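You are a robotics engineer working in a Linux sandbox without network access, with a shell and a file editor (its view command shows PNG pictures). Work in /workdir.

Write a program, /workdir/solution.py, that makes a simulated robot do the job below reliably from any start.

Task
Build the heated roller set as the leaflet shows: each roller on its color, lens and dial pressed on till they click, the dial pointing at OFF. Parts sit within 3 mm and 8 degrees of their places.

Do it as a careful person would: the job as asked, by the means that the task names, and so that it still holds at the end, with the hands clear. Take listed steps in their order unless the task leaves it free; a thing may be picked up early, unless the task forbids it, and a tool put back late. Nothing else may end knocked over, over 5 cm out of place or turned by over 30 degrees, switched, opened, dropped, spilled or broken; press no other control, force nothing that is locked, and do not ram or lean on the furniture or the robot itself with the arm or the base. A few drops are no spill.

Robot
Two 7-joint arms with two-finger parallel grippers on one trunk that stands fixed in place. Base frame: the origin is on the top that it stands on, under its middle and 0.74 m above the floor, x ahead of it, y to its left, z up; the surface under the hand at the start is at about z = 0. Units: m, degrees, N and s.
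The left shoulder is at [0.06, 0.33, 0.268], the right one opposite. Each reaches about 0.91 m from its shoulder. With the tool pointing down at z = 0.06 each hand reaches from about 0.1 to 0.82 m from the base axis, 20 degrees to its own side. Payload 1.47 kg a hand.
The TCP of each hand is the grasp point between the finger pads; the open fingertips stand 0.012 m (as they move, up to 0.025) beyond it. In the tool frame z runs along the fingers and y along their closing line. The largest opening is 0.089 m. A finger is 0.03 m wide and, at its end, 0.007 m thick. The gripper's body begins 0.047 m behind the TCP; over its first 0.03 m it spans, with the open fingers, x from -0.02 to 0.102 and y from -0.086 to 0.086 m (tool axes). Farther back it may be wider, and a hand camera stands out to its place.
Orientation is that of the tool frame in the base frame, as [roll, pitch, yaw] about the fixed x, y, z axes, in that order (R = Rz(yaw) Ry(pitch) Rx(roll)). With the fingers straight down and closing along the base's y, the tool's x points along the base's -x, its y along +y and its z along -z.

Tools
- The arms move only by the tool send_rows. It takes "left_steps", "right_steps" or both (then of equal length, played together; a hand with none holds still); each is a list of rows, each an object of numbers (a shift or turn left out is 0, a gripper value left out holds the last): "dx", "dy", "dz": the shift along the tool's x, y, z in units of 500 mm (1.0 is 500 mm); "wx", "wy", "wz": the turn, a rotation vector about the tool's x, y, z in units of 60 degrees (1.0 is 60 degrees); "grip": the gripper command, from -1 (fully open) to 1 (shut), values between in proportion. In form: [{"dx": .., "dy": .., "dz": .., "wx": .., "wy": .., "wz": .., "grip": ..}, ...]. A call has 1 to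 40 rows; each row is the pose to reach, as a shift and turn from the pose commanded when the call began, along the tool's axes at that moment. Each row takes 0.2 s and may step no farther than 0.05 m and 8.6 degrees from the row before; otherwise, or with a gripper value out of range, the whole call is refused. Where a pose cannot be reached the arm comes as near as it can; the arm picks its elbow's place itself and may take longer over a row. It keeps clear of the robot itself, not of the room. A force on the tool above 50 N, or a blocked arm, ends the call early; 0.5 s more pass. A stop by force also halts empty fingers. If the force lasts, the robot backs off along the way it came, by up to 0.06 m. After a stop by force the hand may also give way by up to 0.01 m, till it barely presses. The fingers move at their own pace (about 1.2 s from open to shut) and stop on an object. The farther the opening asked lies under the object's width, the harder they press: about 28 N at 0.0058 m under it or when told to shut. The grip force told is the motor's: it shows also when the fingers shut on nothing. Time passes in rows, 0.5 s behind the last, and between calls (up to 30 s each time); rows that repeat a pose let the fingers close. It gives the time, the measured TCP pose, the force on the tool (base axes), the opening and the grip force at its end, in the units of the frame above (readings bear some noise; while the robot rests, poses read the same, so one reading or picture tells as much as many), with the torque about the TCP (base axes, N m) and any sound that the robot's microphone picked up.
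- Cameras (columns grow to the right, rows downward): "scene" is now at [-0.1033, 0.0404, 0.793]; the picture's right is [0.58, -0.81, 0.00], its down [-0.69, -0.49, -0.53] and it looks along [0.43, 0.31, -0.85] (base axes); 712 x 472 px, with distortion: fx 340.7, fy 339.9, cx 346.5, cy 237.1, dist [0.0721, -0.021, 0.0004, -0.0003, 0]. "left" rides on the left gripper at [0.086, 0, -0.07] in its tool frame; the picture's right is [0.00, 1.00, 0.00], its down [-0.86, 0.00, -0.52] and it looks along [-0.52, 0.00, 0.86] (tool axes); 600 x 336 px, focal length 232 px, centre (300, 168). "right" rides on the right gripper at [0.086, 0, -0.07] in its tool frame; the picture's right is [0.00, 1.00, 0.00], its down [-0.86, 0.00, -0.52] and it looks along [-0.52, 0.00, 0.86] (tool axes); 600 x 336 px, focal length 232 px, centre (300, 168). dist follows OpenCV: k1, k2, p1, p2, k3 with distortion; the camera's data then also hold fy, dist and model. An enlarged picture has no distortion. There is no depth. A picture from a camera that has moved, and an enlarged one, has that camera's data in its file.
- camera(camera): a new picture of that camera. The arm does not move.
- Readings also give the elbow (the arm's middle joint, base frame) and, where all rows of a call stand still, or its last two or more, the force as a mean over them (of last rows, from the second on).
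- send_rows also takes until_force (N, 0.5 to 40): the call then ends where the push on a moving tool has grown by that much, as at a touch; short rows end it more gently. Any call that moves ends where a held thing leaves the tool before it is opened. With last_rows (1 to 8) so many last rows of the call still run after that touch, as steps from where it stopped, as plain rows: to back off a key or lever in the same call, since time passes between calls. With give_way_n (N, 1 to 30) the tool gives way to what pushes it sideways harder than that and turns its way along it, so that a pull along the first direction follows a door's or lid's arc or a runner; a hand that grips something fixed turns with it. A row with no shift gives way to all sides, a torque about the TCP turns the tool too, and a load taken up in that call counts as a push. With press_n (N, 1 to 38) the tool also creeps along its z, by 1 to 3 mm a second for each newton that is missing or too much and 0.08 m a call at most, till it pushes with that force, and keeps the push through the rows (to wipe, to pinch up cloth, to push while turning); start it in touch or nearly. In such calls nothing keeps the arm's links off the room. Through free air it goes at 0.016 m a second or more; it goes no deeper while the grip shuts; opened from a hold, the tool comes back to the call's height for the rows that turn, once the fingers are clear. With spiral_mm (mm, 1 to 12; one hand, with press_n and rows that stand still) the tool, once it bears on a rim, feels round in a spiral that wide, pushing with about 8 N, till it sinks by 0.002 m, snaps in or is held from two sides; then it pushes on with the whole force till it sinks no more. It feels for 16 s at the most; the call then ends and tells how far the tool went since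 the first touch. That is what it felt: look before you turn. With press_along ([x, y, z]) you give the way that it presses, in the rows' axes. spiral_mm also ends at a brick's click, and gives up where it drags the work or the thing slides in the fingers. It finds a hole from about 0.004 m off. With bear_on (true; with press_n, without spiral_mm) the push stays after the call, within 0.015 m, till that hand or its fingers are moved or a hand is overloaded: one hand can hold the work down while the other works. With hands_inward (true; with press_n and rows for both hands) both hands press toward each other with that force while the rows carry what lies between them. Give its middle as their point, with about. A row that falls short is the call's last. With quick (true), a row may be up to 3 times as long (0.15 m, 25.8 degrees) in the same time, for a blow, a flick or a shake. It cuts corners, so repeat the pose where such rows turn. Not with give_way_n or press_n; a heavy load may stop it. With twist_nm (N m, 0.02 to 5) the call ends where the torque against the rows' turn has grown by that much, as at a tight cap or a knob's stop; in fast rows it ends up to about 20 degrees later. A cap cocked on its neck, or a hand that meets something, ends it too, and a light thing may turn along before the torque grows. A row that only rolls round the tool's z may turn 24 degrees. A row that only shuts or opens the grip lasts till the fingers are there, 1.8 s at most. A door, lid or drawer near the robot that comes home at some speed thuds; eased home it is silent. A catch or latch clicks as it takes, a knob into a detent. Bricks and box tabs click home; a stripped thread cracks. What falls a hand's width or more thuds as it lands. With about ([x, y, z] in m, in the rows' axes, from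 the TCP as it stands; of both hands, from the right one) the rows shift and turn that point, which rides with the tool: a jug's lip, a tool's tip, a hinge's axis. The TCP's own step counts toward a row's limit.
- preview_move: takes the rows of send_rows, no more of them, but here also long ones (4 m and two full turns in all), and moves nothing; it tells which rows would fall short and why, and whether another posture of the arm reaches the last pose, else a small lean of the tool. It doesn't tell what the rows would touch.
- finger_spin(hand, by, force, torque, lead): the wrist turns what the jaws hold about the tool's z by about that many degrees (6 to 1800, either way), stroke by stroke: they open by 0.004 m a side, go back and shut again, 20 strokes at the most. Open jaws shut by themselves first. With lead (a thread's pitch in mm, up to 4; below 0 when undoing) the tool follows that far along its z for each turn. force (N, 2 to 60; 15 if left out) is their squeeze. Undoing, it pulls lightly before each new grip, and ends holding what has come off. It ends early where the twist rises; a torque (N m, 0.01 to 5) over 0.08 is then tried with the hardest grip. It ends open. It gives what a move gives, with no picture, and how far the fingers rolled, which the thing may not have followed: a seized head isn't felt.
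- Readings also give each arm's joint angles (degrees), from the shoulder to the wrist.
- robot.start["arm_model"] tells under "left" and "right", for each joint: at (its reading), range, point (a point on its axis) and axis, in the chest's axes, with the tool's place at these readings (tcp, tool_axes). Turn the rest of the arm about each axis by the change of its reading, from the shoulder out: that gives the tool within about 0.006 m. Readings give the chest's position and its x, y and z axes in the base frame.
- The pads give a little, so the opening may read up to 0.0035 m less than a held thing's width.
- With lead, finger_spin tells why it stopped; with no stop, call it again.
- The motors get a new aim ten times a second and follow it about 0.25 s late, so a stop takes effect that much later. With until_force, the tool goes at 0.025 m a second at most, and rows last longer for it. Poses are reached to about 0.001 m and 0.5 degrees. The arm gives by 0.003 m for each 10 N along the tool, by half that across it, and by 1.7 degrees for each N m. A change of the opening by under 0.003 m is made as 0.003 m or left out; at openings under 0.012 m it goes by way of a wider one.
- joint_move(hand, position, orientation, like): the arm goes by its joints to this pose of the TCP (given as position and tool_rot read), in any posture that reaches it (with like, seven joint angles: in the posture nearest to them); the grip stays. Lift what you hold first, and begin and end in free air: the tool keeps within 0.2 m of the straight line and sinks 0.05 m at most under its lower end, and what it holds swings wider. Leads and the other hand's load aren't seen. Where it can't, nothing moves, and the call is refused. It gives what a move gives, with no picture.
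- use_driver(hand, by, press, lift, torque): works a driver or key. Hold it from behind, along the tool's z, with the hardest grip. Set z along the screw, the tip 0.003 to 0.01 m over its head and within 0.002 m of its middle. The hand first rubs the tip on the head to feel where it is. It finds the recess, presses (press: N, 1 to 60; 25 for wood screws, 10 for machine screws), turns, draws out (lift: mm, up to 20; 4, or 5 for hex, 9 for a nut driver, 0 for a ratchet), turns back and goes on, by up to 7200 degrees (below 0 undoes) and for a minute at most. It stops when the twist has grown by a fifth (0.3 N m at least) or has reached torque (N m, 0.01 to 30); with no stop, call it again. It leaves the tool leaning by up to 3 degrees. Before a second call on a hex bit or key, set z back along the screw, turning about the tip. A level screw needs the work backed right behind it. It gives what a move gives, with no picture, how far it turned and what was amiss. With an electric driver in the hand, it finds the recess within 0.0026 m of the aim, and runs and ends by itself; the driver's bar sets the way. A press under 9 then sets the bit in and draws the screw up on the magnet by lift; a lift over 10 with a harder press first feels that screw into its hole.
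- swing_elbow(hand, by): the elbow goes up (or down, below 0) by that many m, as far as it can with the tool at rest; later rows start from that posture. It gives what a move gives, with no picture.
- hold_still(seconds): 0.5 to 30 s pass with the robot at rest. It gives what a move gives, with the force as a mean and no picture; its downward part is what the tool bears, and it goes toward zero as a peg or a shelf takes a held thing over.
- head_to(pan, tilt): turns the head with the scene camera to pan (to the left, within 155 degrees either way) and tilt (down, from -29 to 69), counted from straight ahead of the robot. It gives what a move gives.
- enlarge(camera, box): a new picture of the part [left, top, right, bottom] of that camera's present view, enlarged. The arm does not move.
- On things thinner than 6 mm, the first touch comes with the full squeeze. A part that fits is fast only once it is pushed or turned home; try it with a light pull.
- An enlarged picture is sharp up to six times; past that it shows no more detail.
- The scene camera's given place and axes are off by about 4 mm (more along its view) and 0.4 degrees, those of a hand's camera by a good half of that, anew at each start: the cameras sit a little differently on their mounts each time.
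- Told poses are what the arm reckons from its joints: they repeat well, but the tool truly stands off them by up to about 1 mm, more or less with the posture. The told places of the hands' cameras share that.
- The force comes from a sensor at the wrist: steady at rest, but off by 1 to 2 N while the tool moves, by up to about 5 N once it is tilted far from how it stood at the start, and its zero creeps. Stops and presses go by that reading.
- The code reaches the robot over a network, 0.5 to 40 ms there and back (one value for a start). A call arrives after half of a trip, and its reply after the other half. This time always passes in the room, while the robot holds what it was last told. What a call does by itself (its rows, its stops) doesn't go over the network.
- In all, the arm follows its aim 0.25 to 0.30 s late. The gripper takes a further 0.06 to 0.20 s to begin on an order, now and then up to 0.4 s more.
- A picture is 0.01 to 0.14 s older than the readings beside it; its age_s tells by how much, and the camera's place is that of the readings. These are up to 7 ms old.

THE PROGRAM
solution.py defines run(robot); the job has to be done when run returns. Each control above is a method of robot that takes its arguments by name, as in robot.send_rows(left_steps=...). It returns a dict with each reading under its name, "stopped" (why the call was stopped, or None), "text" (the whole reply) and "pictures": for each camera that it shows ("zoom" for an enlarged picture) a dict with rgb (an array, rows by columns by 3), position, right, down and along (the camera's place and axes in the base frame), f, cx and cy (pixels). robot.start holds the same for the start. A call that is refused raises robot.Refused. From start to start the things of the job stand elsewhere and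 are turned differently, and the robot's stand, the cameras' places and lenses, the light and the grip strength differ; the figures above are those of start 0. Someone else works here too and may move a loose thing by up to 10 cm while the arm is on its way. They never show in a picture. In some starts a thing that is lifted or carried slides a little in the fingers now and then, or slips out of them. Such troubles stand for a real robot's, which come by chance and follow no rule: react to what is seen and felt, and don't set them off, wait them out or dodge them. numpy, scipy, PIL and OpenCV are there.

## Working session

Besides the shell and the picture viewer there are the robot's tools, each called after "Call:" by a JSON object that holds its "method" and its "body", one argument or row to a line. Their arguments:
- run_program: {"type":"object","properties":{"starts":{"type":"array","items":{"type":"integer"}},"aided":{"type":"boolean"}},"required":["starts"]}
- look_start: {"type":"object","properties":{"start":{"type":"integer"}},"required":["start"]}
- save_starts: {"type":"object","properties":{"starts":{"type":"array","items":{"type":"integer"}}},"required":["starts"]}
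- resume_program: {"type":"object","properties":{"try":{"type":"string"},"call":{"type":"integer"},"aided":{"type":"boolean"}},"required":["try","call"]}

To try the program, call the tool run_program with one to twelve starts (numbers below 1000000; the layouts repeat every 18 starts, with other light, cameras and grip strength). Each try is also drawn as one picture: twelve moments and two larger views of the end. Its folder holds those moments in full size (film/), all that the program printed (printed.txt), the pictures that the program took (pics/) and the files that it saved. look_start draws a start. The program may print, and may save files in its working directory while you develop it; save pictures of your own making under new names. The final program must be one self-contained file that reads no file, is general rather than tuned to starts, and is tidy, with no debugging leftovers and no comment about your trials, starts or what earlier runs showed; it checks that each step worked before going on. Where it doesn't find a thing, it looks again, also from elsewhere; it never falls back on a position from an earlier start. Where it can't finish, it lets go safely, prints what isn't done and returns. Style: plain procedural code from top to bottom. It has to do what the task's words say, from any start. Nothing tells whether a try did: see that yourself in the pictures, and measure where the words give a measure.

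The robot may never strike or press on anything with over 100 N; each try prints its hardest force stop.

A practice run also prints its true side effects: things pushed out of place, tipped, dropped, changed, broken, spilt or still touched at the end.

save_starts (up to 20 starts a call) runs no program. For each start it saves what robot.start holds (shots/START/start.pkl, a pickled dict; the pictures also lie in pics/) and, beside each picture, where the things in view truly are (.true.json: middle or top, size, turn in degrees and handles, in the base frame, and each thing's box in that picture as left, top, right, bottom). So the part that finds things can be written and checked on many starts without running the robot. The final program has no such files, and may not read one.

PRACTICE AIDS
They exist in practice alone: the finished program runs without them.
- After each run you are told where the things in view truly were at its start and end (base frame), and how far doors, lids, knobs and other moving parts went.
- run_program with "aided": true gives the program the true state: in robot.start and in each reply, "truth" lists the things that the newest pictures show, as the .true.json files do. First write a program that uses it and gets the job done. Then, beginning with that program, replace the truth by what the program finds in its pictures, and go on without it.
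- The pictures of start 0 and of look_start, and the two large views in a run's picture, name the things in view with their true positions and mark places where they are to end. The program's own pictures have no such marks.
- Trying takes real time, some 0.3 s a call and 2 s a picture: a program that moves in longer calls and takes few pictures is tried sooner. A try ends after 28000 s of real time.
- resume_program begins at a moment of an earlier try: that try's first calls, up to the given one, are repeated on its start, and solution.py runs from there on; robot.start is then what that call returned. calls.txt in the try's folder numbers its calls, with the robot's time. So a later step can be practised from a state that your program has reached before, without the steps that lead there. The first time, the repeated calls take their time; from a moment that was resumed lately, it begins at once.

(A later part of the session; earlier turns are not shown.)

Call:
{"method": "run_program", "body": {
  "starts": [2,3]
}}

```text
start 2: the program ran to its end; ended at 478 s after 421 calls; force stops 0; side effects: rs lens is still touched; picture: runs/025_start2/film.png
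truly, at the start (base frame, m): roller heater middle [0.385, 0.173, 0.05], turned -87.0 degrees; roller deck middle [0.203, 0.467, 0.018], turned -14.0 degrees; large roller middle [0.381, -0.116, 0.031], turned -90.0 degrees; large roller middle [0.453, -0.116, 0.031], turned -90.0 degrees; medium roller middle [0.185, -0.115, 0.031], turned 12.0 degrees; small roller middle [0.415, 0.018, 0.031], turned 159.0 degrees; small roller middle [0.309, -0.054, 0.031], turned -90.0 degrees; small roller middle [0.365, 0.023, 0.031], turned -2.0 degrees; small roller middle [0.112, 0.064, 0.031], turned -101.0 degrees; medium roller middle [0.309, 0.009, 0.031], turned -90.0 degrees; large roller middle [0.472, -0.014, 0.031], turned -87.0 degrees; large roller middle [0.358, -0.06, 0.031], turned -101.0 degrees; pin tub middle [0.212, 0.09, 0.018], turned 66.0 degrees; roller cover middle [0.404, 0.426, 0.05], turned -85.0 degrees; heat dial middle [0.093, -0.071, 0.009], turned -70.0 degrees; lamp lens middle [0.196, -0.169, 0.007], turned -170.0 degrees
truly, at the end (base frame, m): roller heater middle [0.385, 0.172, 0.05], turned -87.0 degrees; roller deck middle [0.411, 0.173, 0.061], turned -87.0 degrees; large roller middle [0.384, 0.132, 0.083], turned -102.0 degrees; large roller middle [0.386, 0.092, 0.083], turned -87.0 degrees; medium roller middle [0.382, 0.172, 0.083], turned 60.0 degrees; small roller middle [0.442, 0.095, 0.083], turned 132.0 degrees; small roller middle [0.38, 0.213, 0.083], turned -72.0 degrees; small roller middle [0.379, 0.253, 0.083], turned 16.0 degrees; small roller middle [0.44, 0.135, 0.083], turned 7.0 degrees; medium roller middle [0.438, 0.175, 0.083], turned -148.0 degrees; large roller middle [0.435, 0.255, 0.083], turned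 -40.0 degrees; large roller middle [0.437, 0.215, 0.083], turned 7.0 degrees; pin tub middle [0.212, 0.09, 0.018], turned 66.0 degrees; roller cover middle [0.404, 0.426, 0.05], turned -85.0 degrees; heat dial middle [0.329, 0.1, 0.051], turned -89.0 degrees; lamp lens middle [0.238, 0.329, 0.462], turned 178.0 degrees
    [383] REFUSED joint_move [-15.53 -15.78  57.08 120.91  14.03  37.46 -89.13] [-49.4  13.   96.8 131.4 -16.8  51.2 -47. ] it found no way there; nothing moved
there is no room where the left arm was to go
there is no room where the left arm was to go
there is no room where the left arm was to go
there is no room where the left arm was to go
    [467] REFUSED joint_move [  0. -65.   0. 125.   0.  95.   0.] [ 74.7  14.    2.4 114.4  -0.8  51.5 -91.3] it found no way there; nothing moved
    [469] REFUSED joint_move [  0. -65.   0. 125.   0.  95.   0.] [ 23.9 -24.9   3.3 122.1   0.5  71.3 -34.9] it found no way there; nothing moved
    [470] REFUSED joint_move [  0. -65.   0. 125.   0.  95.   0.] [ 15.5 -48.2   5.5 129.1   1.7  87.4  -9.6] it found no way there; nothing moved
no place was found to set the lens down
no place was found to set the lens down
Stopped: the lens could not be seated
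    [478] cpu 45.445 pictures 104
real 844

start 3: the program ran to its end; ended at 614 s after 516 calls; force stops 0; side effects: none; picture: runs/025_start3/film.png
truly, at the start (base frame, m): roller heater middle [0.388, 0.186, 0.05], turned -92.0 degrees; roller deck middle [0.259, 0.433, 0.02], turned -94.0 degrees; large roller middle [0.246, -0.022, 0.031], turned -81.0 degrees; large roller middle [0.409, -0.106, 0.031], turned -80.0 degrees; medium roller middle [0.28, -0.152, 0.031], turned -35.0 degrees; small roller middle [0.46, 0.032, 0.031], turned 32.0 degrees; small roller middle [0.227, 0.055, 0.031], turned -20.0 degrees; small roller middle [0.381, 0.009, 0.031], turned -90.0 degrees; small roller middle [0.152, 0.051, 0.031], turned -111.0 degrees; medium roller middle [0.313, 0.028, 0.031], turned -6.0 degrees; large roller middle [0.481, -0.067, 0.031], turned -101.0 degrees; large roller middle [0.324, -0.092, 0.031], turned -102.0 degrees; pin tub middle [0.199, 0.215, 0.018], turned 13.0 degrees; roller cover middle [0.431, 0.433, 0.05], turned -89.0 degrees; heat dial middle [0.151, -0.003, 0.009], turned 124.0 degrees; lamp lens middle [0.143, -0.152, 0.007], turned 171.0 degrees
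truly, at the end (base frame, m): roller heater middle [0.39, 0.19, 0.05], turned -93.0 degrees; roller deck middle [0.415, 0.188, 0.061], turned -92.0 degrees; large roller middle [0.446, 0.267, 0.083], turned 21.0 degrees; large roller middle [0.386, 0.149, 0.083], turned -52.0 degrees; medium roller middle [0.387, 0.189, 0.083], turned -22.0 degrees; small roller middle [0.389, 0.229, 0.083], turned 43.0 degrees; small roller middle [0.44, 0.107, 0.083], turned -7.0 degrees; small roller middle [0.39, 0.269, 0.083], turned -18.0 degrees; small roller middle [0.441, 0.147, 0.083], turned -97.0 degrees; medium roller middle [0.443, 0.188, 0.083], turned -21.0 degrees; large roller middle [0.445, 0.227, 0.083], turned -29.0 degrees; large roller middle [0.384, 0.11, 0.083], turned -59.0 degrees; pin tub middle [0.335, 0.267, 0.05], turned -20.0 degrees; roller cover middle [0.416, 0.188, 0.092], turned -93.0 degrees; heat dial middle [0.328, 0.123, 0.051], turned -91.0 degrees; lamp lens middle [0.331, 0.193, 0.045], turned 71.0 degrees
    [442] REFUSED joint_move [ -7.01 -12.3   51.   134.65  12.27  48.79  48.14] [-25.9  30.  106.8 125.5 -19.6  41.8   2.8] it found no way there; nothing moved
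    [443] REFUSED joint_move [ -7.33 -27.72  44.56 148.3   23.86  54.43  33.  ] [-17.2  25.4  94.2 114.2 -19.   48.1 -14.4] it found no way there; nothing moved
    [444] REFUSED joint_move [ -7.33 -27.72  44.56 148.3   23.86  54.43  33.  ] [-17.9  15.5  82.6 123.7 -14.2  57.9  -7. ] it found no way there; nothing moved
    [444] REFUSED joint_move [ -8.66 -24.12  44.96 147.52  15.69  62.64  18.84] [-17.9  15.5  82.6 123.7 -14.2  57.9  -7. ] it found no way there; nothing moved
    [614] cpu 54.0422 pictures 123
real 1172
```

```bash
cd /workdir && ls && wc -l src/*.py dev/*.py && cat src/00*.py src/10*.py src/15*.py src/20*.py
```

```text
dev
mk.sh
pics
runs
shots
solution.py
src
start0
tab.py
    26 src/00_head.py
   121 src/10_geom.py
   158 src/15_models.py
   119 src/20_robot.py
   220 src/30_move.py
   187 src/40_see.py
   128 src/45_find.py
   213 src/50_look.py
   162 src/60_plan.py
   355 src/70_handle.py
    29 src/90_run.py
    70 dev/base0.py
     7 dev/caps.py
    45 dev/debug.py
    25 dev/e_common.py
    23 dev/e_geo.py
    41 dev/e_jm.py
    35 dev/e_prev.py
     9 dev/e_survey.py
     8 dev/ed.py
    71 dev/fc.py
    12 dev/k0.py
    46 dev/lib.py
    11 dev/mont.py
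    72 dev/pfit.py
    29 dev/rep.py
     8 dev/show.py
    14 dev/t1.py
    17 dev/t10.py
    15 dev/t11.py
     5 dev/t12.py
     6 dev/t13.py
    13 dev/t14.py
    13 dev/t15.py
     6 dev/t16.py
    13 dev/t17.py
     7 dev/t18.py
    14 dev/t19.py
    14 dev/t2.py
    15 dev/t20.py
    14 dev/t21.py
     8 dev/t22.py
    23 dev/t23.py
    16 dev/t24.py
    27 dev/t25.py
    25 dev/t26.py
    17 dev/t27.py
    20 dev/t28.py
    14 dev/t29.py
    11 dev/t3.py
    29 dev/t30.py
    13 dev/t31.py
     6 dev/t32.py
    13 dev/t33.py
     9 dev/t34.py
    13 dev/t35.py
    15 dev/t36.py
    19 dev/t37.py
    10 dev/t38.py
     7 dev/t39.py
    12 dev/t4.py
    25 dev/t5.py
     9 dev/t6.py
    11 dev/t7.py
    42 dev/u.py
  2790 total
"""Builds the heated roller set: deck, rollers, dial, lens, pin tub and cover, in the leaflet's order."""

from itertools import pairwise

import cv2
import numpy as np
from numpy.linalg import inv, norm
from scipy.sparse.csgraph import dijkstra
from scipy.spatial.transform import Rotation

HANDS = ("left", "right")
OTHER = {"left": "right", "right": "left"}

now = {}      # the robot, its newest readings and where its hand cameras sit
room = {}     # fixed obstacles by name, each a list of solids
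parts = []    # what is known of each piece of the set


class Trouble(Exception):
    """A step did not work out; the message says what was seen or felt."""


class GiveUp(Exception):
    """The job cannot be finished."""


# ---------------------------------------------------------------------------
# Poses (4 x 4 matrices; metres and degrees) and solids
# ---------------------------------------------------------------------------

def pose(p=(0, 0, 0), R=np.eye(3)):
    T = np.zeros(np.broadcast_shapes(np.shape(p)[:-1], np.shape(R)[:-2]) + (4, 4))
    T[..., :3, :3], T[..., :3, 3], T[..., 3, 3] = R, p, 1
    return T


def shift(x=0.0, y=0.0, z=0.0):
    return pose(np.stack(np.broadcast_arrays(x, y, z), -1))


def turn(axis, degrees):
    a = np.radians(degrees)
    T = pose(np.zeros(np.shape(a) + (3,)))
    i, j = {"x": (1, 2), "y": (2, 0), "z": (0, 1)}[axis]
    T[..., i, i] = T[..., j, j] = np.cos(a)
    T[..., j, i], T[..., i, j] = np.sin(a), -np.sin(a)
    return T


def flat_pose(x, y, z, yaw=0.0):
    return shift(x, y, z) @ turn("z", yaw)


def apply(T, points):
    """The points (n x 3) moved by one pose, or by each of several."""
    return np.asarray(points, float) @ np.swapaxes(T[..., :3, :3], -1, -2) + T[..., None, :3, 3]


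def unit(v):
    return v / np.maximum(norm(v, axis=-1, keepdims=True), 1e-12)


def axis_pose(p, z):
    """A pose at p whose z axis points along z."""
    z = unit(np.asarray(z, float))
    x = unit(np.cross((0, 1, 0) if abs(z[2]) > 0.7 else (0, 0, 1), z))
    return pose(p, np.column_stack([x, np.cross(z, x), z]))


def yaw_of(T):
    return np.degrees(np.arctan2(T[..., 1, 0], T[..., 0, 0]))


def lean_of(T):
    return np.degrees(np.arccos(np.clip(T[..., 2, 2], -1, 1)))


def wrap(angle, period=360):
    return (angle + period / 2) % period - period / 2


def gap(A, B):
    """Distance and angle between two poses."""
    cosine = (np.sum(A[..., :3, :3] * B[..., :3, :3], (-1, -2)) - 1) / 2
    return norm(A[..., :3, 3] - B[..., :3, 3], axis=-1), np.degrees(np.arccos(np.clip(cosine, -1, 1)))


# A solid is (pose, half sizes, radius of its upright edges, thickness of a rounded skin).

def block(x, y, z, corner=0.0, skin=0.0):
    return pose(np.mean([x, y, z], 1)), np.ptp([x, y, z], axis=1) / 2, corner, skin


def drum(radius, z, x=0.0, y=0.0):
    return block((x - radius, x + radius), (y - radius, y + radius), z, radius)


def rod(a, b, radius):
    a, b = np.array(a, float), np.array(b, float)
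    return axis_pose((a + b) / 2, b - a), np.array([0, 0, norm(b - a) / 2]), 0.0, radius


def moved(T, solids):
    return [(T @ place, half, corner, skin) for place, half, corner, skin in solids]


def packed(solids):
    places, halves, corners, skins = map(np.array, zip(*solids))
    return inv(places), halves, corners, skins


def distances(points, pack, which=slice(None)):
    """Signed distance of the points to each of the packed solids (solids x points)."""
    inverse, half, corner, skin = (field[which] for field in pack)
    d = np.abs(apply(inverse, points)) - half[:, None]
    x, y, z = d[..., 0] + corner[:, None], d[..., 1] + corner[:, None], d[..., 2]
    flat = np.sqrt(np.maximum(x, 0) ** 2 + np.maximum(y, 0) ** 2) + np.minimum(np.maximum(x, y), 0) - corner[:, None]
    outside = np.sqrt(np.maximum(flat, 0) ** 2 + np.maximum(z, 0) ** 2)
    return outside + np.minimum(np.maximum(flat, z), 0) - skin[:, None]


def probes(solids):
    """Balls (x, y, z, radius) that fill the solids."""
    balls = []
    for place, half, corner, skin in solids:
        spacing = max(0.008, skin, half.max() / 2 * (skin == 0))
        axes = [np.linspace(-h, h, int(np.ceil(2 * h / spacing - 1e-6)) + 1) for h in half]
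        p = np.stack(np.meshgrid(*axes), -1).reshape(-1, 3)
        core = np.clip(p[:, :2], corner - half[:2], half[:2] - corner)
        p[:, :2] = core + unit(p[:, :2] - core) * np.minimum(norm(p[:, :2] - core, axis=1, keepdims=True), corner)
        balls.append(np.column_stack([apply(place, p), np.full(len(p), skin)]))
    return np.vstack(balls)


def clearance(frames, balls, pack, enough=0.04):
    """For each frame, how far the balls that ride on it stay from the packed solids (at most `enough`)."""
    middle = (balls[:, :3].min(0) + balls[:, :3].max(0)) / 2
    reach = np.max(norm(balls[:, :3] - middle, axis=1) + balls[:, 3])
    which, frame = np.nonzero(distances(apply(frames, [middle])[:, 0], pack) < reach + enough)
    least = np.full(len(frames), enough)
    for k in range(0, len(frame), 2000):
        some = slice(k, k + 2000)
        near = distances(apply(frames[frame[some]], balls[:, :3]), pack, which[some]) - balls[:, 3]
        np.minimum.at(least, frame[some], near.min(1))
    return least


# ---------------------------------------------------------------------------
# What the things look like (sizes in this section are in millimetres)
# ---------------------------------------------------------------------------
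# A model has convex `pieces`, whose outlines are its edges in a picture, `solids` to keep clear of,
# `marks` (colour, points, their normals), the ways it `rests` on a level top, and the `period` of its symmetry.

# Ranges of hue, saturation and brightness, with the table's white as 1.
COLOURS = {
    "purple": ((250, 282), (0.27, 1), (0.1, 9)), "orange": ((13, 38), (0.38, 1), (0.12, 9)),
    "green": ((110, 150), (0.25, 1), (0.1, 9)), "pink": ((325, 348), (0.3, 1), (0.2, 9)),
    "red": ((349, 372), (0.42, 1), (0.2, 9)), "blue": ((203, 229), (0.16, 0.38), (0.22, 0.8)),
    "lilac": ((231, 320), (0.08, 0.26), (0.36, 1.1)), "dark": ((0, 360), (0, 0.16), (0, 0.55)),
    "pale": ((0, 360), (0, 0.2), (0.66, 9)),
}
ROLLERS = {"large": (17.5, "purple"), "medium": (14.5, "orange"), "small": (11.5, "green")}
POSTS = [(side * 40 * k, side * 28, kind) for side in (1, -1)
         for k, kind in zip(range(-2, 3), ("large", "large", "medium", "small", "small"))]
SMALL = ("dial", "lens")
UP = np.array([0, 0, 1.0])


def mm(values):
    return np.array(values, float) / 1000


def hull(profile, x=0, y=0, stretch=(0, 0)):
    """The corners of a body turned from (radius, height) pairs, drawn out to a rounded box by `stretch`."""
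    a = np.radians(np.add.outer((0, 90, 180, 270), np.linspace(0, 90, 11)))
    circle = np.stack([np.cos(a), np.sin(a)], -1)
    centres = np.sign(circle[:, 5:6]) * stretch + (x, y)
    return mm(np.vstack([np.column_stack([(centres + r * circle).reshape(-1, 2), np.full(a.size, z)]) for r, z in profile]))


def box(half_x, half_y, z, corner=0, y=0):
    return block(mm((-half_x, half_x)), mm((y - half_y, y + half_y)), mm(z), corner / 1000)


def can(radius, z, x=0, y=0):
    return drum(radius / 1000, mm(z), x / 1000, y / 1000)


def spots(xs, ys, z):
    return mm([(x, y, z) for x in xs for y in ys])


def ring(radius, heights, count=8, x=0, y=0):
    a = np.arange(count) * 2 * np.pi / count
    return np.vstack([mm(np.column_stack([x + radius * np.cos(a), y + radius * np.sin(a), z + 0 * a])) for z in heights])


def side_mark(colour, radius, heights):
    points = ring(radius, heights, 12)
    return colour, points, unit(points * (1, 1, 0))


def model_of(pieces, solids, marks, period, rests=(np.eye(4),), yaws=None):
    corners = np.vstack(pieces)
    return {"pieces": pieces, "solids": solids, "marks": marks, "period": period, "rests": rests, "yaws": yaws,
            "middle": UP * corners[:, 2].max() / 2, "size": norm(np.ptp(corners, axis=0)) / 2}


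def lying(radius, height):
    return shift(z=radius / 1000) @ turn("y", 90) @ shift(z=-height / 2000)


def flipped(height):
    return shift(z=height / 1000) @ turn("x", 180)


def roller_model(r, colour):
    pieces = [hull([(3.55, 62.1)]), hull([(r - 1, 62)]), hull([(r, 57.9), (r, 61), (r - 1, 62)]),
              hull([(r - 0.9, 5.2), (r - 0.9, 57)]), hull([(r - 0.5, 0), (r, 0.5), (r, 4.2)])]
    marks = [side_mark(colour, r - 1.5, (5, 22, 39, 56)), (colour, ring(r - 3, [62]), UP), ("pale", ring(1, [62], 4), UP)]
    return model_of(pieces, [can(r - 0.9, (0, 62)), can(r, (0, 4.2)), can(r, (57.9, 62))], marks, 0, (np.eye(4), lying(r, 62)))


def heater_model():
    posts = [(x, y + 25) for x, y, _ in POSTS]
    pieces = [hull([(12, 42)], stretch=(106, 74)), hull([(0, 42), (0, 48)], y=25, stretch=(106, 52)),
              hull([(17, 42)], -75, -59), hull([(4.4, 42)], 0, -59), hull([(3, 42), (3, 51.4), (2, 52.4)], 70, -59)]
    pieces += [hull([(6, 48), (6, 94.4), (3.5, 100)], x, y) for x, y in posts] + [hull([(3.5, 100)], x, y) for x, y in posts]
    solids = [box(118, 86, (0, 42), 12), box(106, 52, (42, 48), y=25), can(3, (42, 52), 70, -59)]
    marks = [("pale", np.vstack([spots((-106, 106), (-74, -37, 0, 37, 74), 42), spots((-53, 0, 53), (-74, 74), 42)]), UP),
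             ("blue", np.vstack([spots((-135, 135), (-50, 0, 50), 20), spots((-80, -30, 30, 80), (-103, 103), 20)]), UP)]
    return model_of(pieces, solids + [can(6, (44, 100), x, y) for x, y in posts], marks, 360)


def deck_model():
    pieces = [hull([(4, 0), (4, 4)], stretch=(101.7, 48)), hull([(1, 4), (1, 25), (0, 26)], stretch=(28.8, 1.9))]
    pieces += [hull([(r, 4.2)], x, y) for x, y, kind in POSTS for r in (7.9, ROLLERS[kind][0] + 1.55)]
    marks = [(colour, np.vstack([ring(r / 2 + 4.7, [4], 4, x, y) for x, y, size in POSTS if size == kind]), UP)
             for kind, (r, colour) in ROLLERS.items()]
    marks.insert(0, ("dark", spots((-95, -60, 0, 60, 95), (0,), 4), UP))
    return model_of(pieces, [box(106, 52, (0, 4), 4), box(30, 3, (4, 26))], marks, 180)


def cover_model():
    pieces = [hull([(2.2, 81.5), (2.2, 97.2), (1.55, 98.75), (0, 99.4)], stretch=(32.5, 4.45)),
              hull([(2.4, 0), (2.4, 79.1), (1.7, 80.8), (0, 81.5)], stretch=(107.7, 53.6))]
    marks = [("dark", spots((-29, -15, 0, 15, 29), (0,), 92), UP),
             ("lilac", np.vstack([spots((-98, -60, 60, 98), (-42, 0, 42), 81), spots((0,), (-42, 42), 81)]), UP)]
    return model_of(pieces, [box(110, 56, (0, 81.5)), box(35, 6.8, (81, 99.4))], marks, 180)


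def dial_model():
    pieces = [hull([(12.9, 17)]), hull([(14, 0), (14, 15.9), (12.9, 17)]), hull([(0, 17.3)], y=7.3, stretch=(1.3, 5.3))]
    marks = [side_mark("dark", 12.5, (8,)), ("dark", ring(9, [17])[np.r_[:1, 4:8]], UP),
             ("pale", spots((0,), (4.5, 7, 9.5), 17), UP), ("not dark", ring(23, [8]), UP)]
    return model_of(pieces, [can(14, (0, 17))], marks, 360)


def lens_model():
    pieces = [hull([(7, 7), (7, 16.4), (4.7, 18.9), (0, 19.4)]), hull([(3, 0), (4, 0.9), (4, 7)])]
    marks = [side_mark("red", 5.5, (9, 12, 15)), ("red", ring(2, (2, 4, 6), 4), np.zeros(3)),
             ("not red", np.vstack([ring(8.5, [2]), ring(3, [-5, 25], 4)]), np.zeros(3))]
    return model_of(pieces, [can(7, (7, 19.4)), can(4, (0, 7))], marks, 0, (lying(7, 19.4), np.eye(4), shift(z=0.002)))


def tub_model():
    pieces = [hull([(16.55, 28.3), (16.55, 34.4), (16.1, 34.8)]), hull([(14.7, 0), (15.9, 1.2), (15.9, 28.3)])]
    marks = [("pink", ring(13.5, [35]), UP), side_mark("pink", 16, (31.5,)), side_mark("not pink", 16, (4, 20))]
    return model_of(pieces, [can(15.9, (0, 35)), can(16.5, (28.3, 35))], marks, 0, (np.eye(4), lying(16.2, 35), flipped(35)))


def leaflet_model():
    board = turn("x", 60)
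    lines = [((-201, s), (201, s)) for s in (10, 101, 187, 276)] + [((u, 0), (u, 305)) for u in (-210, 210)]
    lines += [((0, 10), (0, 276)), ((-100, 101), (-100, 276)), ((100, 101), (100, 276))]
    pieces = [apply(board, mm([a + (0,), b + (0,)])) for a, b in lines]
    marks = [("pale", spots((-190, -165, -30, 30, 170, 190), (25, 50, 75), 0)),
             ("not pale", np.vstack([spots((65, 100, 135), (50, 72), 0), spots((-120, -100, -80), (52, 70), 0)]))]
    marks = [(colour, apply(board, points), board[:3, 2]) for colour, points in marks]
    solids = moved(board, [box(210, 152.5, (-40, 0), y=152.5)]) + [box(210, 70, (0, 140), y=150)]
    return model_of(pieces, solids, marks, 360, yaws=np.arange(-114, -65, 3))


def mat_model():
    marks = [(colour, points, UP) for colour, x, y in (("blue", 334, 136), ("not blue", 352, 153))
             for points in (spots(range(-320, 321, 40), (-y, y), 0), *(spots((end,), range(-120, 121, 20), 0) for end in (x, -x)))]
    return model_of([hull([(0, 0)], stretch=(343.5, 144.5))], [], marks, 180, yaws=np.arange(-96, -83, 2))


def peg_model():
    marks = [("pale", ring(1.5, [9], 4), UP), ("blue", ring(13, [4]), UP)]
    return model_of([hull([(5.3, 0), (5.3, 8), (3.8, 10)]), hull([(3.8, 10)])], [can(5.5, (0, 10))], marks, 0)


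def holder_model():
    marks = [("pale", spots((-9, 9), (-9, 0, 9), 9), UP), ("not pale", ring(1.5, [8], 4), UP), ("blue", ring(24, [4]), UP)]
    pieces = [hull([(3, 9)], stretch=(10, 10)), hull([(4.6, 9)])]
    return model_of(pieces, [box(13, 13, (0, 9), 3)], marks, 90)


MODELS = {kind: roller_model(r, colour) for kind, (r, colour) in ROLLERS.items()}
MODELS.update(heater=heater_model(), deck=deck_model(), cover=cover_model(), dial=dial_model(), lens=lens_model(),
              tub=tub_model(), leaflet=leaflet_model(), mat=mat_model(), peg=peg_model(), holder=holder_model())


# ---------------------------------------------------------------------------
# The robot's shape and kinematics
# ---------------------------------------------------------------------------

SIDE = {"left": 1, "right": -1}
SHOULDER = {hand: np.array([0.06, 0.33 * SIDE[hand], 0.268]) for hand in HANDS}
JOINT_LOW = np.array([-175, -116, -175, -3, -175, -95, -175.0])
JOINT_HIGH = np.array([175, 118, 175, 181, 175, 178, 175.0])
JOINT_LEVER = np.array([0.7, 0.7, 0.5, 0.55, 0.25, 0.3, 0.12])
WIDEST = 0.0889

# Joints, tool and links with all joints at zero, measured from the shoulder.
JOINT_POINTS = np.array([[0, 0, 0], [0, 0, 0], [0, 0, 0.293], [0.0525, 0, 0.293], [-0.025, 0, 0.6355],
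                         [-0.025, 0, 0.6355], [-0.101, 0, 0.7325]])
TOOL_AT_ZERO = shift(-0.101, 0, 0.8823) @ turn("z", 180)
PEDESTAL = [rod((0, 0, -0.25), (0, 0, -0.1), 0.05), rod((0, 0, -0.1), (0, 0, 0), 0.058), drum(0.065, (-0.268, -0.255))]
LEFT_LINKS = {  # (radius, corner points) for each link; the right arm is its mirror image
    2: (0.048, [(0, 0.015, 0), (0, -0.08, 0), (0, -0.08, 0.115), (0, 0, 0.125), (0, 0, 0.2)]),
    3: (0.048, [(0, 0, 0.2), (0.0525, -0.005, 0.293), (0.0525, 0.07, 0.293)]),
    4: (0.044, [(0.0525, 0.07, 0.293), (-0.025, 0.07, 0.385), (-0.025, 0, 0.39), (-0.025, 0, 0.46)]),
    5: (0.041, [(-0.025, 0, 0.46), (-0.025, 0, 0.51), (-0.02, 0.03, 0.55), (-0.025, 0.055, 0.6355)]),
    6: (0.042, [(-0.025, 0, 0.6355), (-0.101, 0, 0.63), (-0.101, 0, 0.7)]),
}
LINKS = {hand: {link: [rod(a, b, radius) for a, b in pairwise(np.array(points) * (1, SIDE[hand], 1))]
                for link, (radius, points) in LEFT_LINKS.items()} for hand in HANDS}
LINK_BALLS = {(hand, link): probes(LINKS[hand][link]) for hand in HANDS for link in LEFT_LINKS}
LINK_PACKS = {(hand, link): packed(LINKS[hand][link]) for hand in HANDS for link in LEFT_LINKS}
MAST = [drum(0.047, (0, 0.052)), drum(0.037, (0.05, 0.09)), block((-0.105, 0.075), (-0.028, 0.028), (0.088, 0.114)),
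        block((-0.105, -0.03), (-0.042, 0.042), (0.088, 0.114)), rod((0, 0, 0.11), (-0.055, 0, 0.34), 0.024),
        rod((-0.055, 0, 0.34), (-0.14, 0, 0.74), 0.024), rod((-0.12, -0.04, 0.79), (-0.12, 0.04, 0.79), 0.08)]


def fingertip(opening):
    """How far the fingertips stand beyond the TCP at this opening."""
    return np.sqrt(0.055 ** 2 - (opening / 2 - 0.009) ** 2) - 0.031


def finger_solids(opening):
    tip, solids = fingertip(opening), []
    for side in (1, -1):
        y = side * (opening / 2 + np.array([0, 0.007, 0.0065, 0.012]))
        knuckle = (0, side * (0.041 + 0.4 * opening), tip - 0.076)
        solids += [block((-0.016, 0.016), y[:2], (tip - 0.011, tip)),
                   block((-0.0095, 0.0095), y[[2, 2]], (tip - 0.036, tip - 0.016), skin=0.0065),
                   rod((0, y[3], tip - 0.046), knuckle, 0.013), rod(knuckle, (0, side * 0.04, -0.09), 0.012)]
    return solids


PALM = [block((-0.004, 0.004), (-0.024, 0.024), (-0.125, -0.075), skin=0.03), rod((0, 0, -0.14), (0, 0, -0.165), 0.046),
        rod((0.089, 0, -0.078), (0.095, 0, -0.088), 0.019), rod((0.035, 0, -0.122), (0.09, 0, -0.085), 0.009),
        block((-0.047, -0.04), (-0.009, 0.009), (-0.11, -0.09), skin=0.012)]
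PALM_BALLS = probes(PALM)


def link_frames(hand, q):
    """For each posture: the frames of the pedestal (0) and the links (1 to 6), and the tool's pose (7)."""
    q = np.atleast_2d(q)
    frames = [pose(np.tile(SHOULDER[hand], (len(q), 1)))]
    for j, point in enumerate(JOINT_POINTS):
        step = turn("y", q[:, j]) if j % 2 else turn("z", -SIDE[hand] * q[:, j])
        step[:, :3, 3] = point - step[:, :3, :3] @ point
        frames.append(frames[-1] @ step)
    return frames[:7] + [frames[7] @ TOOL_AT_ZERO]


def postures(hand, tools, rolls=np.arange(-165, 166, 6.0)):
    """Joint angles that reach each tool pose: four for each angle of the last joint, NaN where there are none."""
    sense = -SIDE[hand]
    upper, fore = JOINT_POINTS[3], JOINT_POINTS[4] - JOINT_POINTS[3]
    frame6 = (tools @ inv(TOOL_AT_ZERO))[:, None] @ shift(*JOINT_POINTS[6]) @ turn("z", -sense * rolls)
    wrist = apply(frame6, [JOINT_POINTS[5] - JOINT_POINTS[6]])[..., 0, :] - SHOULDER[hand]
    d = np.einsum("...ji,...j->...i", frame6[..., :3, :3], wrist)
    found = []
    with np.errstate(invalid="ignore"):
        bend = np.arccos((np.sum(d * d, -1) - upper @ upper - fore @ fore) / (2 * norm(upper) * norm(fore)))
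        q4 = np.degrees(bend + np.arctan2(upper[0], upper[2]) - np.arctan2(fore[0], fore[2]))
        arm = turn("y", -q4)[..., :3, :3] @ upper + fore
        for branch in (1, -1):
            q6 = np.degrees(branch * np.arccos(arm[..., 2] / np.hypot(d[..., 0], d[..., 2]))
                            - np.arctan2(d[..., 0], d[..., 2]))
            d5 = (turn("y", q6)[..., :3, :3] @ d[..., None])[..., 0] * np.sign(arm[..., :1])
            q5 = -np.degrees(np.arctan2(d5[..., 1], d5[..., 0]))
            R = frame6 @ turn("y", -q6) @ turn("z", -q5) @ turn("y", -q4)
            for flip in (1, -1):
                q1 = np.degrees(np.arctan2(flip * R[..., 1, 2], flip * R[..., 0, 2]))
                q3 = np.degrees(np.arctan2(flip * R[..., 2, 1], -flip * R[..., 2, 0]))
                found.append(np.stack([sense * q1, flip * lean_of(R), sense * q3, q4, sense * q5, wrap(q6),
                                       rolls + 0 * q4], -1))
    q = np.concatenate(found, 1)
    q[~well_defined(q)] = np.nan
    return q


def well_defined(q):
    """Inside the joints' ranges, off the postures in which two joints line up, and with the wrist bent its usual way."""
    inside = np.all((q > JOINT_LOW + 5) & (q < JOINT_HIGH - 5), -1)
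    return inside & (np.abs(q[..., 1]) > 8) & (q[..., 5] > 12) & (q[..., 3] > 35)


def arm_solids(hand, q=None):
    """The arm as it stands, or as it would in the posture q."""
    frames = link_frames(hand, joints(hand) if q is None else q)
    T = tool(hand) if q is None else frames[7][0]
    solids = moved(frames[0][0], PEDESTAL) + moved(T, PALM + finger_solids(now[hand + "_opening"]))
    return solids + [solid for link in LEFT_LINKS for solid in moved(frames[link][0], LINKS[hand][link])]


def arm_clearance(hand, q, pack, hand_balls):
    """How far the links stay from the obstacles, and the whole arm from itself; the hand's own room isn't counted."""
    frames = link_frames(hand, q)
    base = packed(moved(pose(SHOULDER[hand]), PEDESTAL))
    around = [clearance(frames[link], LINK_BALLS[hand, link], pack) for link in LEFT_LINKS]
    within = []
    for link, balls, others in ((5, LINK_BALLS[hand, 5], (2,)), (6, LINK_BALLS[hand, 6], (2,)), (7, hand_balls, (2, 3, 4, 5))):
        within.append(clearance(frames[link], balls, base))
        within += [clearance(inv(frames[k]) @ frames[link], balls, LINK_PACKS[hand, k]) + 0.01 * (k == 5) for k in others]
    return np.minimum(np.min(around, 0) - 0.005, np.min(within, 0) + 0.008)
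```

```bash
cd /workdir && cat src/30*.py
```

```text
# ---------------------------------------------------------------------------
# Moving
# ---------------------------------------------------------------------------

TABLE = block((-2, 2), (-2, 2), (-1, 0))
TRAVEL_FLOOR = block((-2, 2), (-2, 2), (-1, 0.055))
PARKED = {"left": np.array([0, -65, 0, 125, 0, 95, 0.0]), "right": np.array([-15, -50, 0, 125, 0, 90, 0.0])}
PLAY = 0.010          # how much wider than a part the fingers open
dice = np.random.default_rng(0)


def note(reply):
    """Keep the readings of a reply, and let held and seated parts follow what carries them."""
    now.update({key: value for key, value in reply.items() if key.startswith(HANDS)})
    for part in parts:
        if part["hand"]:
            part["T"] = tool(part["hand"]) @ part["in_hand"]
        elif part["seated"]:
            part["T"] = None if parts[0]["T"] is None else seat_of(part)
    now["clicks"] += any(sound in str(reply.get("heard")) for sound in ("snap", "click"))
    return reply


def call(name, **arguments):
    return note(getattr(now["robot"], name)(**arguments))


def tool(hand):
    return pose(now[hand + "_position"], Rotation.from_euler("xyz", now[hand + "_tool_rot"], degrees=True).as_matrix())


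def joints(hand):
    return np.array(now[hand + "_joint angles"], float)


def held_by(hand):
    return next((part for part in parts if part["hand"] == hand), None)


def seat_of(part):
    return parts[0]["T"] @ part["seat"]


def lose(part):
    part.update(hand=None, last=part["T"], T=None)
    note({})


def solids_of(part):
    return moved(part["T"], MODELS[part["kind"]]["solids"])


def things(without=()):
    """The solids of the room and of all parts whose place is known."""
    known = [part for part in parts if part["T"] is not None and not any(part is other for other in without)]
    return [solid for group in list(room.values()) + list(map(solids_of, known)) for solid in group]


def open_hand(width):
    """Balls that fill a hand whose fingers stand ready for a part of this width."""
    return probes(PALM + finger_solids(width + PLAY))


def hand_balls(hand):
    part = held_by(hand)
    load = moved(part["in_hand"], MODELS[part["kind"]]["solids"]) if part else []
    return probes(PALM + finger_solids(now[hand + "_opening"]) + load)


def effort(a, b):
    """A measure of how long the way between two postures takes."""
    step = np.abs(a - b)
    return step.max(-1) + 0.2 * step[..., :6].sum(-1)


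def strain(q):
    """A price for postures that leave the arm little room to make corrections."""
    near_end = np.maximum(25 - np.minimum(q - JOINT_LOW, JOINT_HIGH - q), 0).sum(-1)
    lined_up = np.maximum((16, 55, 30) - np.abs(q[..., [1, 3, 5]]), 0).sum(-1)
    return 4 * near_end + 3 * lined_up + 0.4 * np.abs(q[..., [2, 4]]).sum(-1)


def reach(hand, tools, back, balls, part=None, cargo=(), margin=0.001, other=None):
    """The price of reaching each tool pose straight from `back` (a shift) away, inf where there is no way, and the
    best posture to hover in. The hand may touch the part, and the links must keep off the cargo. The other arm
    counts as parked unless its solids are given."""
    back = np.broadcast_to(back, (len(tools), 3))
    solids = things([part]) + (other or arm_solids(OTHER[hand], PARKED[OTHER[hand]]))
    pack = packed(solids)
    price, best = np.full(len(tools), np.inf), np.full((len(tools), 7), np.nan)
    left = np.nonzero(apply(tools, balls[:, :3])[..., 2].min(1) > 0.0005)[0]
    hand_room = np.ones(len(tools))
    for share in (0, 0.1, 0.25, 0.5, 0.75, 1):
        free = clearance(pose(share * back[left]) @ tools[left], balls, pack)
        hand_room[left] = np.minimum(hand_room[left], free if share else 1)
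        left = left[free > margin]
    low, high = postures(hand, tools[left]), postures(hand, pose(back[left]) @ tools[left])
    k, j = np.nonzero(np.abs(low - high).max(-1) < 50)
    low, high, k = low[k, j], high[k, j], left[k]
    cost = 0.4 * effort(high, joints(hand)) + strain(low) + strain(high) / 2 + 30000 * np.maximum(0.008 - hand_room[k], 0)
    pack = packed(solids + list(cargo) + [TABLE])
    for some in np.array_split(np.argsort(cost), len(k) // 150 + 1):
        some = some[cost[some] < price[k[some]]]
        if len(some):
            arm_room = np.minimum(*[arm_clearance(hand, q[some], pack, balls) for q in (low, high)])
            total = np.where(arm_room > 0.008, cost[some] + 8000 * np.maximum(0.03 - arm_room, 0), np.inf)
            for i, value in zip(some, total):
                if value < price[k[i]]:
                    price[k[i]], best[k[i]] = value, high[i]
    return price, best


def route(hand, goal, refused):
    """Postures that lead, by straight moves of the joints, from the present one to the goal."""
    pack, balls = packed(things([held_by(hand)]) + arm_solids(OTHER[hand]) + [TRAVEL_FLOOR]), hand_balls(hand)
    ends = np.array([joints(hand), goal])

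    def room_at(q):
        return np.minimum(arm_clearance(hand, q, pack, balls), clearance(link_frames(hand, q)[7], balls, pack))

    def free(q):
        away = np.maximum(np.abs(q[:, None] - ends).max(-1) - 15, 0)
        return room_at(q) >= np.minimum((room_at_ends - 0.003 + 0.0003 * away).min(1), margin)

    def passable(a, b):
        if any(np.abs(np.array([a, b]) - move).max() < 3 for move in refused):
            return False
        share = np.linspace(0, 1, int(np.radians(np.abs(b - a)) @ JOINT_LEVER / 0.03) + 3)[:, None]
        q = a + share * (b - a)
        p = link_frames(hand, q)[7][:, :3, 3]
        direct = norm(p - p[0] - share * (p[-1] - p[0]), axis=1).max() < 0.18
        return direct and p[:, 2].min() > min(p[0, 2], p[-1, 2]) - 0.04 and free(q[::4]).all() and free(q).all()

    room_at_ends = room_at(ends)
    if room_at_ends[1] < -0.002:
        raise Trouble(f"there is no room where the {hand} arm was to go")
    for count, margin in ((0, 0.02), (200, 0.02), (400, 0.014), (900, 0.009)):
        nodes = ends[0] + (ends[1] - ends[0]) * dice.uniform(-0.3, 1.3, (count, 1)).clip(0, 1)
        nodes += dice.normal(size=(count, 7)) * dice.choice((12, 25, 50), (count, 1))
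        nodes = nodes[well_defined(nodes)]
        nodes = np.vstack([ends, nodes[free(nodes)] if len(nodes) else nodes])
        cost, tried = effort(nodes[:, None], nodes) + 50, set()
        for _ in range(count + 1):
            total, before = dijkstra(cost, indices=0, return_predecessors=True)
            if np.isinf(total[1]):
                break
            path = [1]
            while path[0]:
                path.insert(0, before[path[0]])
            for a, b in pairwise(path):
                if (a, b) not in tried and not passable(nodes[a], nodes[b]):
                    cost[a, b] = cost[b, a] = 0
                    break
                tried.add((a, b))
            else:
                return nodes[path[1:]]
    raise Trouble(f"the {hand} arm found no free way")


def travel(hand, goal):
    """Take the arm through free air to this posture."""
    refused, now[hand + " way out"] = [], UP
    for _ in range(10):
        for q in route(hand, goal, refused):
            T, move = link_frames(hand, q)[7][0], np.array([joints(hand), q])
            angles = Rotation.from_matrix(T[:3, :3]).as_euler("xyz", degrees=True)
            try:
                reply = call("joint_move", hand=hand, position=T[:3, 3].tolist(), orientation=angles.tolist(), like=q.tolist())
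            except now["robot"].Refused:
                refused.append(move)
                break
            check_hold(hand, reply)
            if reply["stopped"]:
                raise Trouble(f"the {hand} arm was stopped on its way: {reply['stopped']}")
            if np.abs(joints(hand) - q).max() > 12:
                break
        else:
            return check_hold(hand, call("hold_still", seconds=0.5))
    raise Trouble(f"the {hand} arm did not follow its way")


def park(hand):
    if np.abs(joints(hand) - PARKED[hand])[:6].max() > 12:
        travel(hand, np.append(PARKED[hand][:6], 0 if held_by(hand) else np.clip(joints(hand)[6], -90, 90)))


def go(hand, goal):
    """Travel to a posture, with the other arm out of the way."""
    park(OTHER[hand])
    travel(hand, goal)


def check_hold(hand, reply):
    """Notice it when the held part has left the fingers."""
    part = held_by(hand)
    if part and reply["stopped"]:
        call("hold_still", seconds=1.0)
    if part and now[hand + "_opening"] < max(part["width"] - 0.007, 0.0012):
        lose(part)
        raise Trouble(f"the {part['name']} is no longer between the fingers")
    return reply


def rows_between(start, goal, step=0.04):
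    change = inv(start) @ goal
    move, spin = change[:3, 3], Rotation.from_matrix(change[:3, :3]).as_rotvec(degrees=True)
    count = int(min(40, max(1, np.ceil(norm(move) / step), np.ceil(norm(spin) / 6))))
    whole = np.concatenate([move / 0.5, spin / 60])
    return [dict(zip(("dx", "dy", "dz", "wx", "wy", "wz"), (whole * k / count).tolist())) for k in range(1, count + 1)]


def slide(hand, goal, step=0.02, **options):
    """Move the tool in a straight line."""
    return check_hold(hand, call("send_rows", **{hand + "_steps": rows_between(tool(hand), goal, step)}, **options))


def set_opening(hand, opening):
    return call("send_rows", **{hand + "_steps": [{"grip": float(np.clip(1 - 2 * opening / WIDEST, -1, 1))}]})
```

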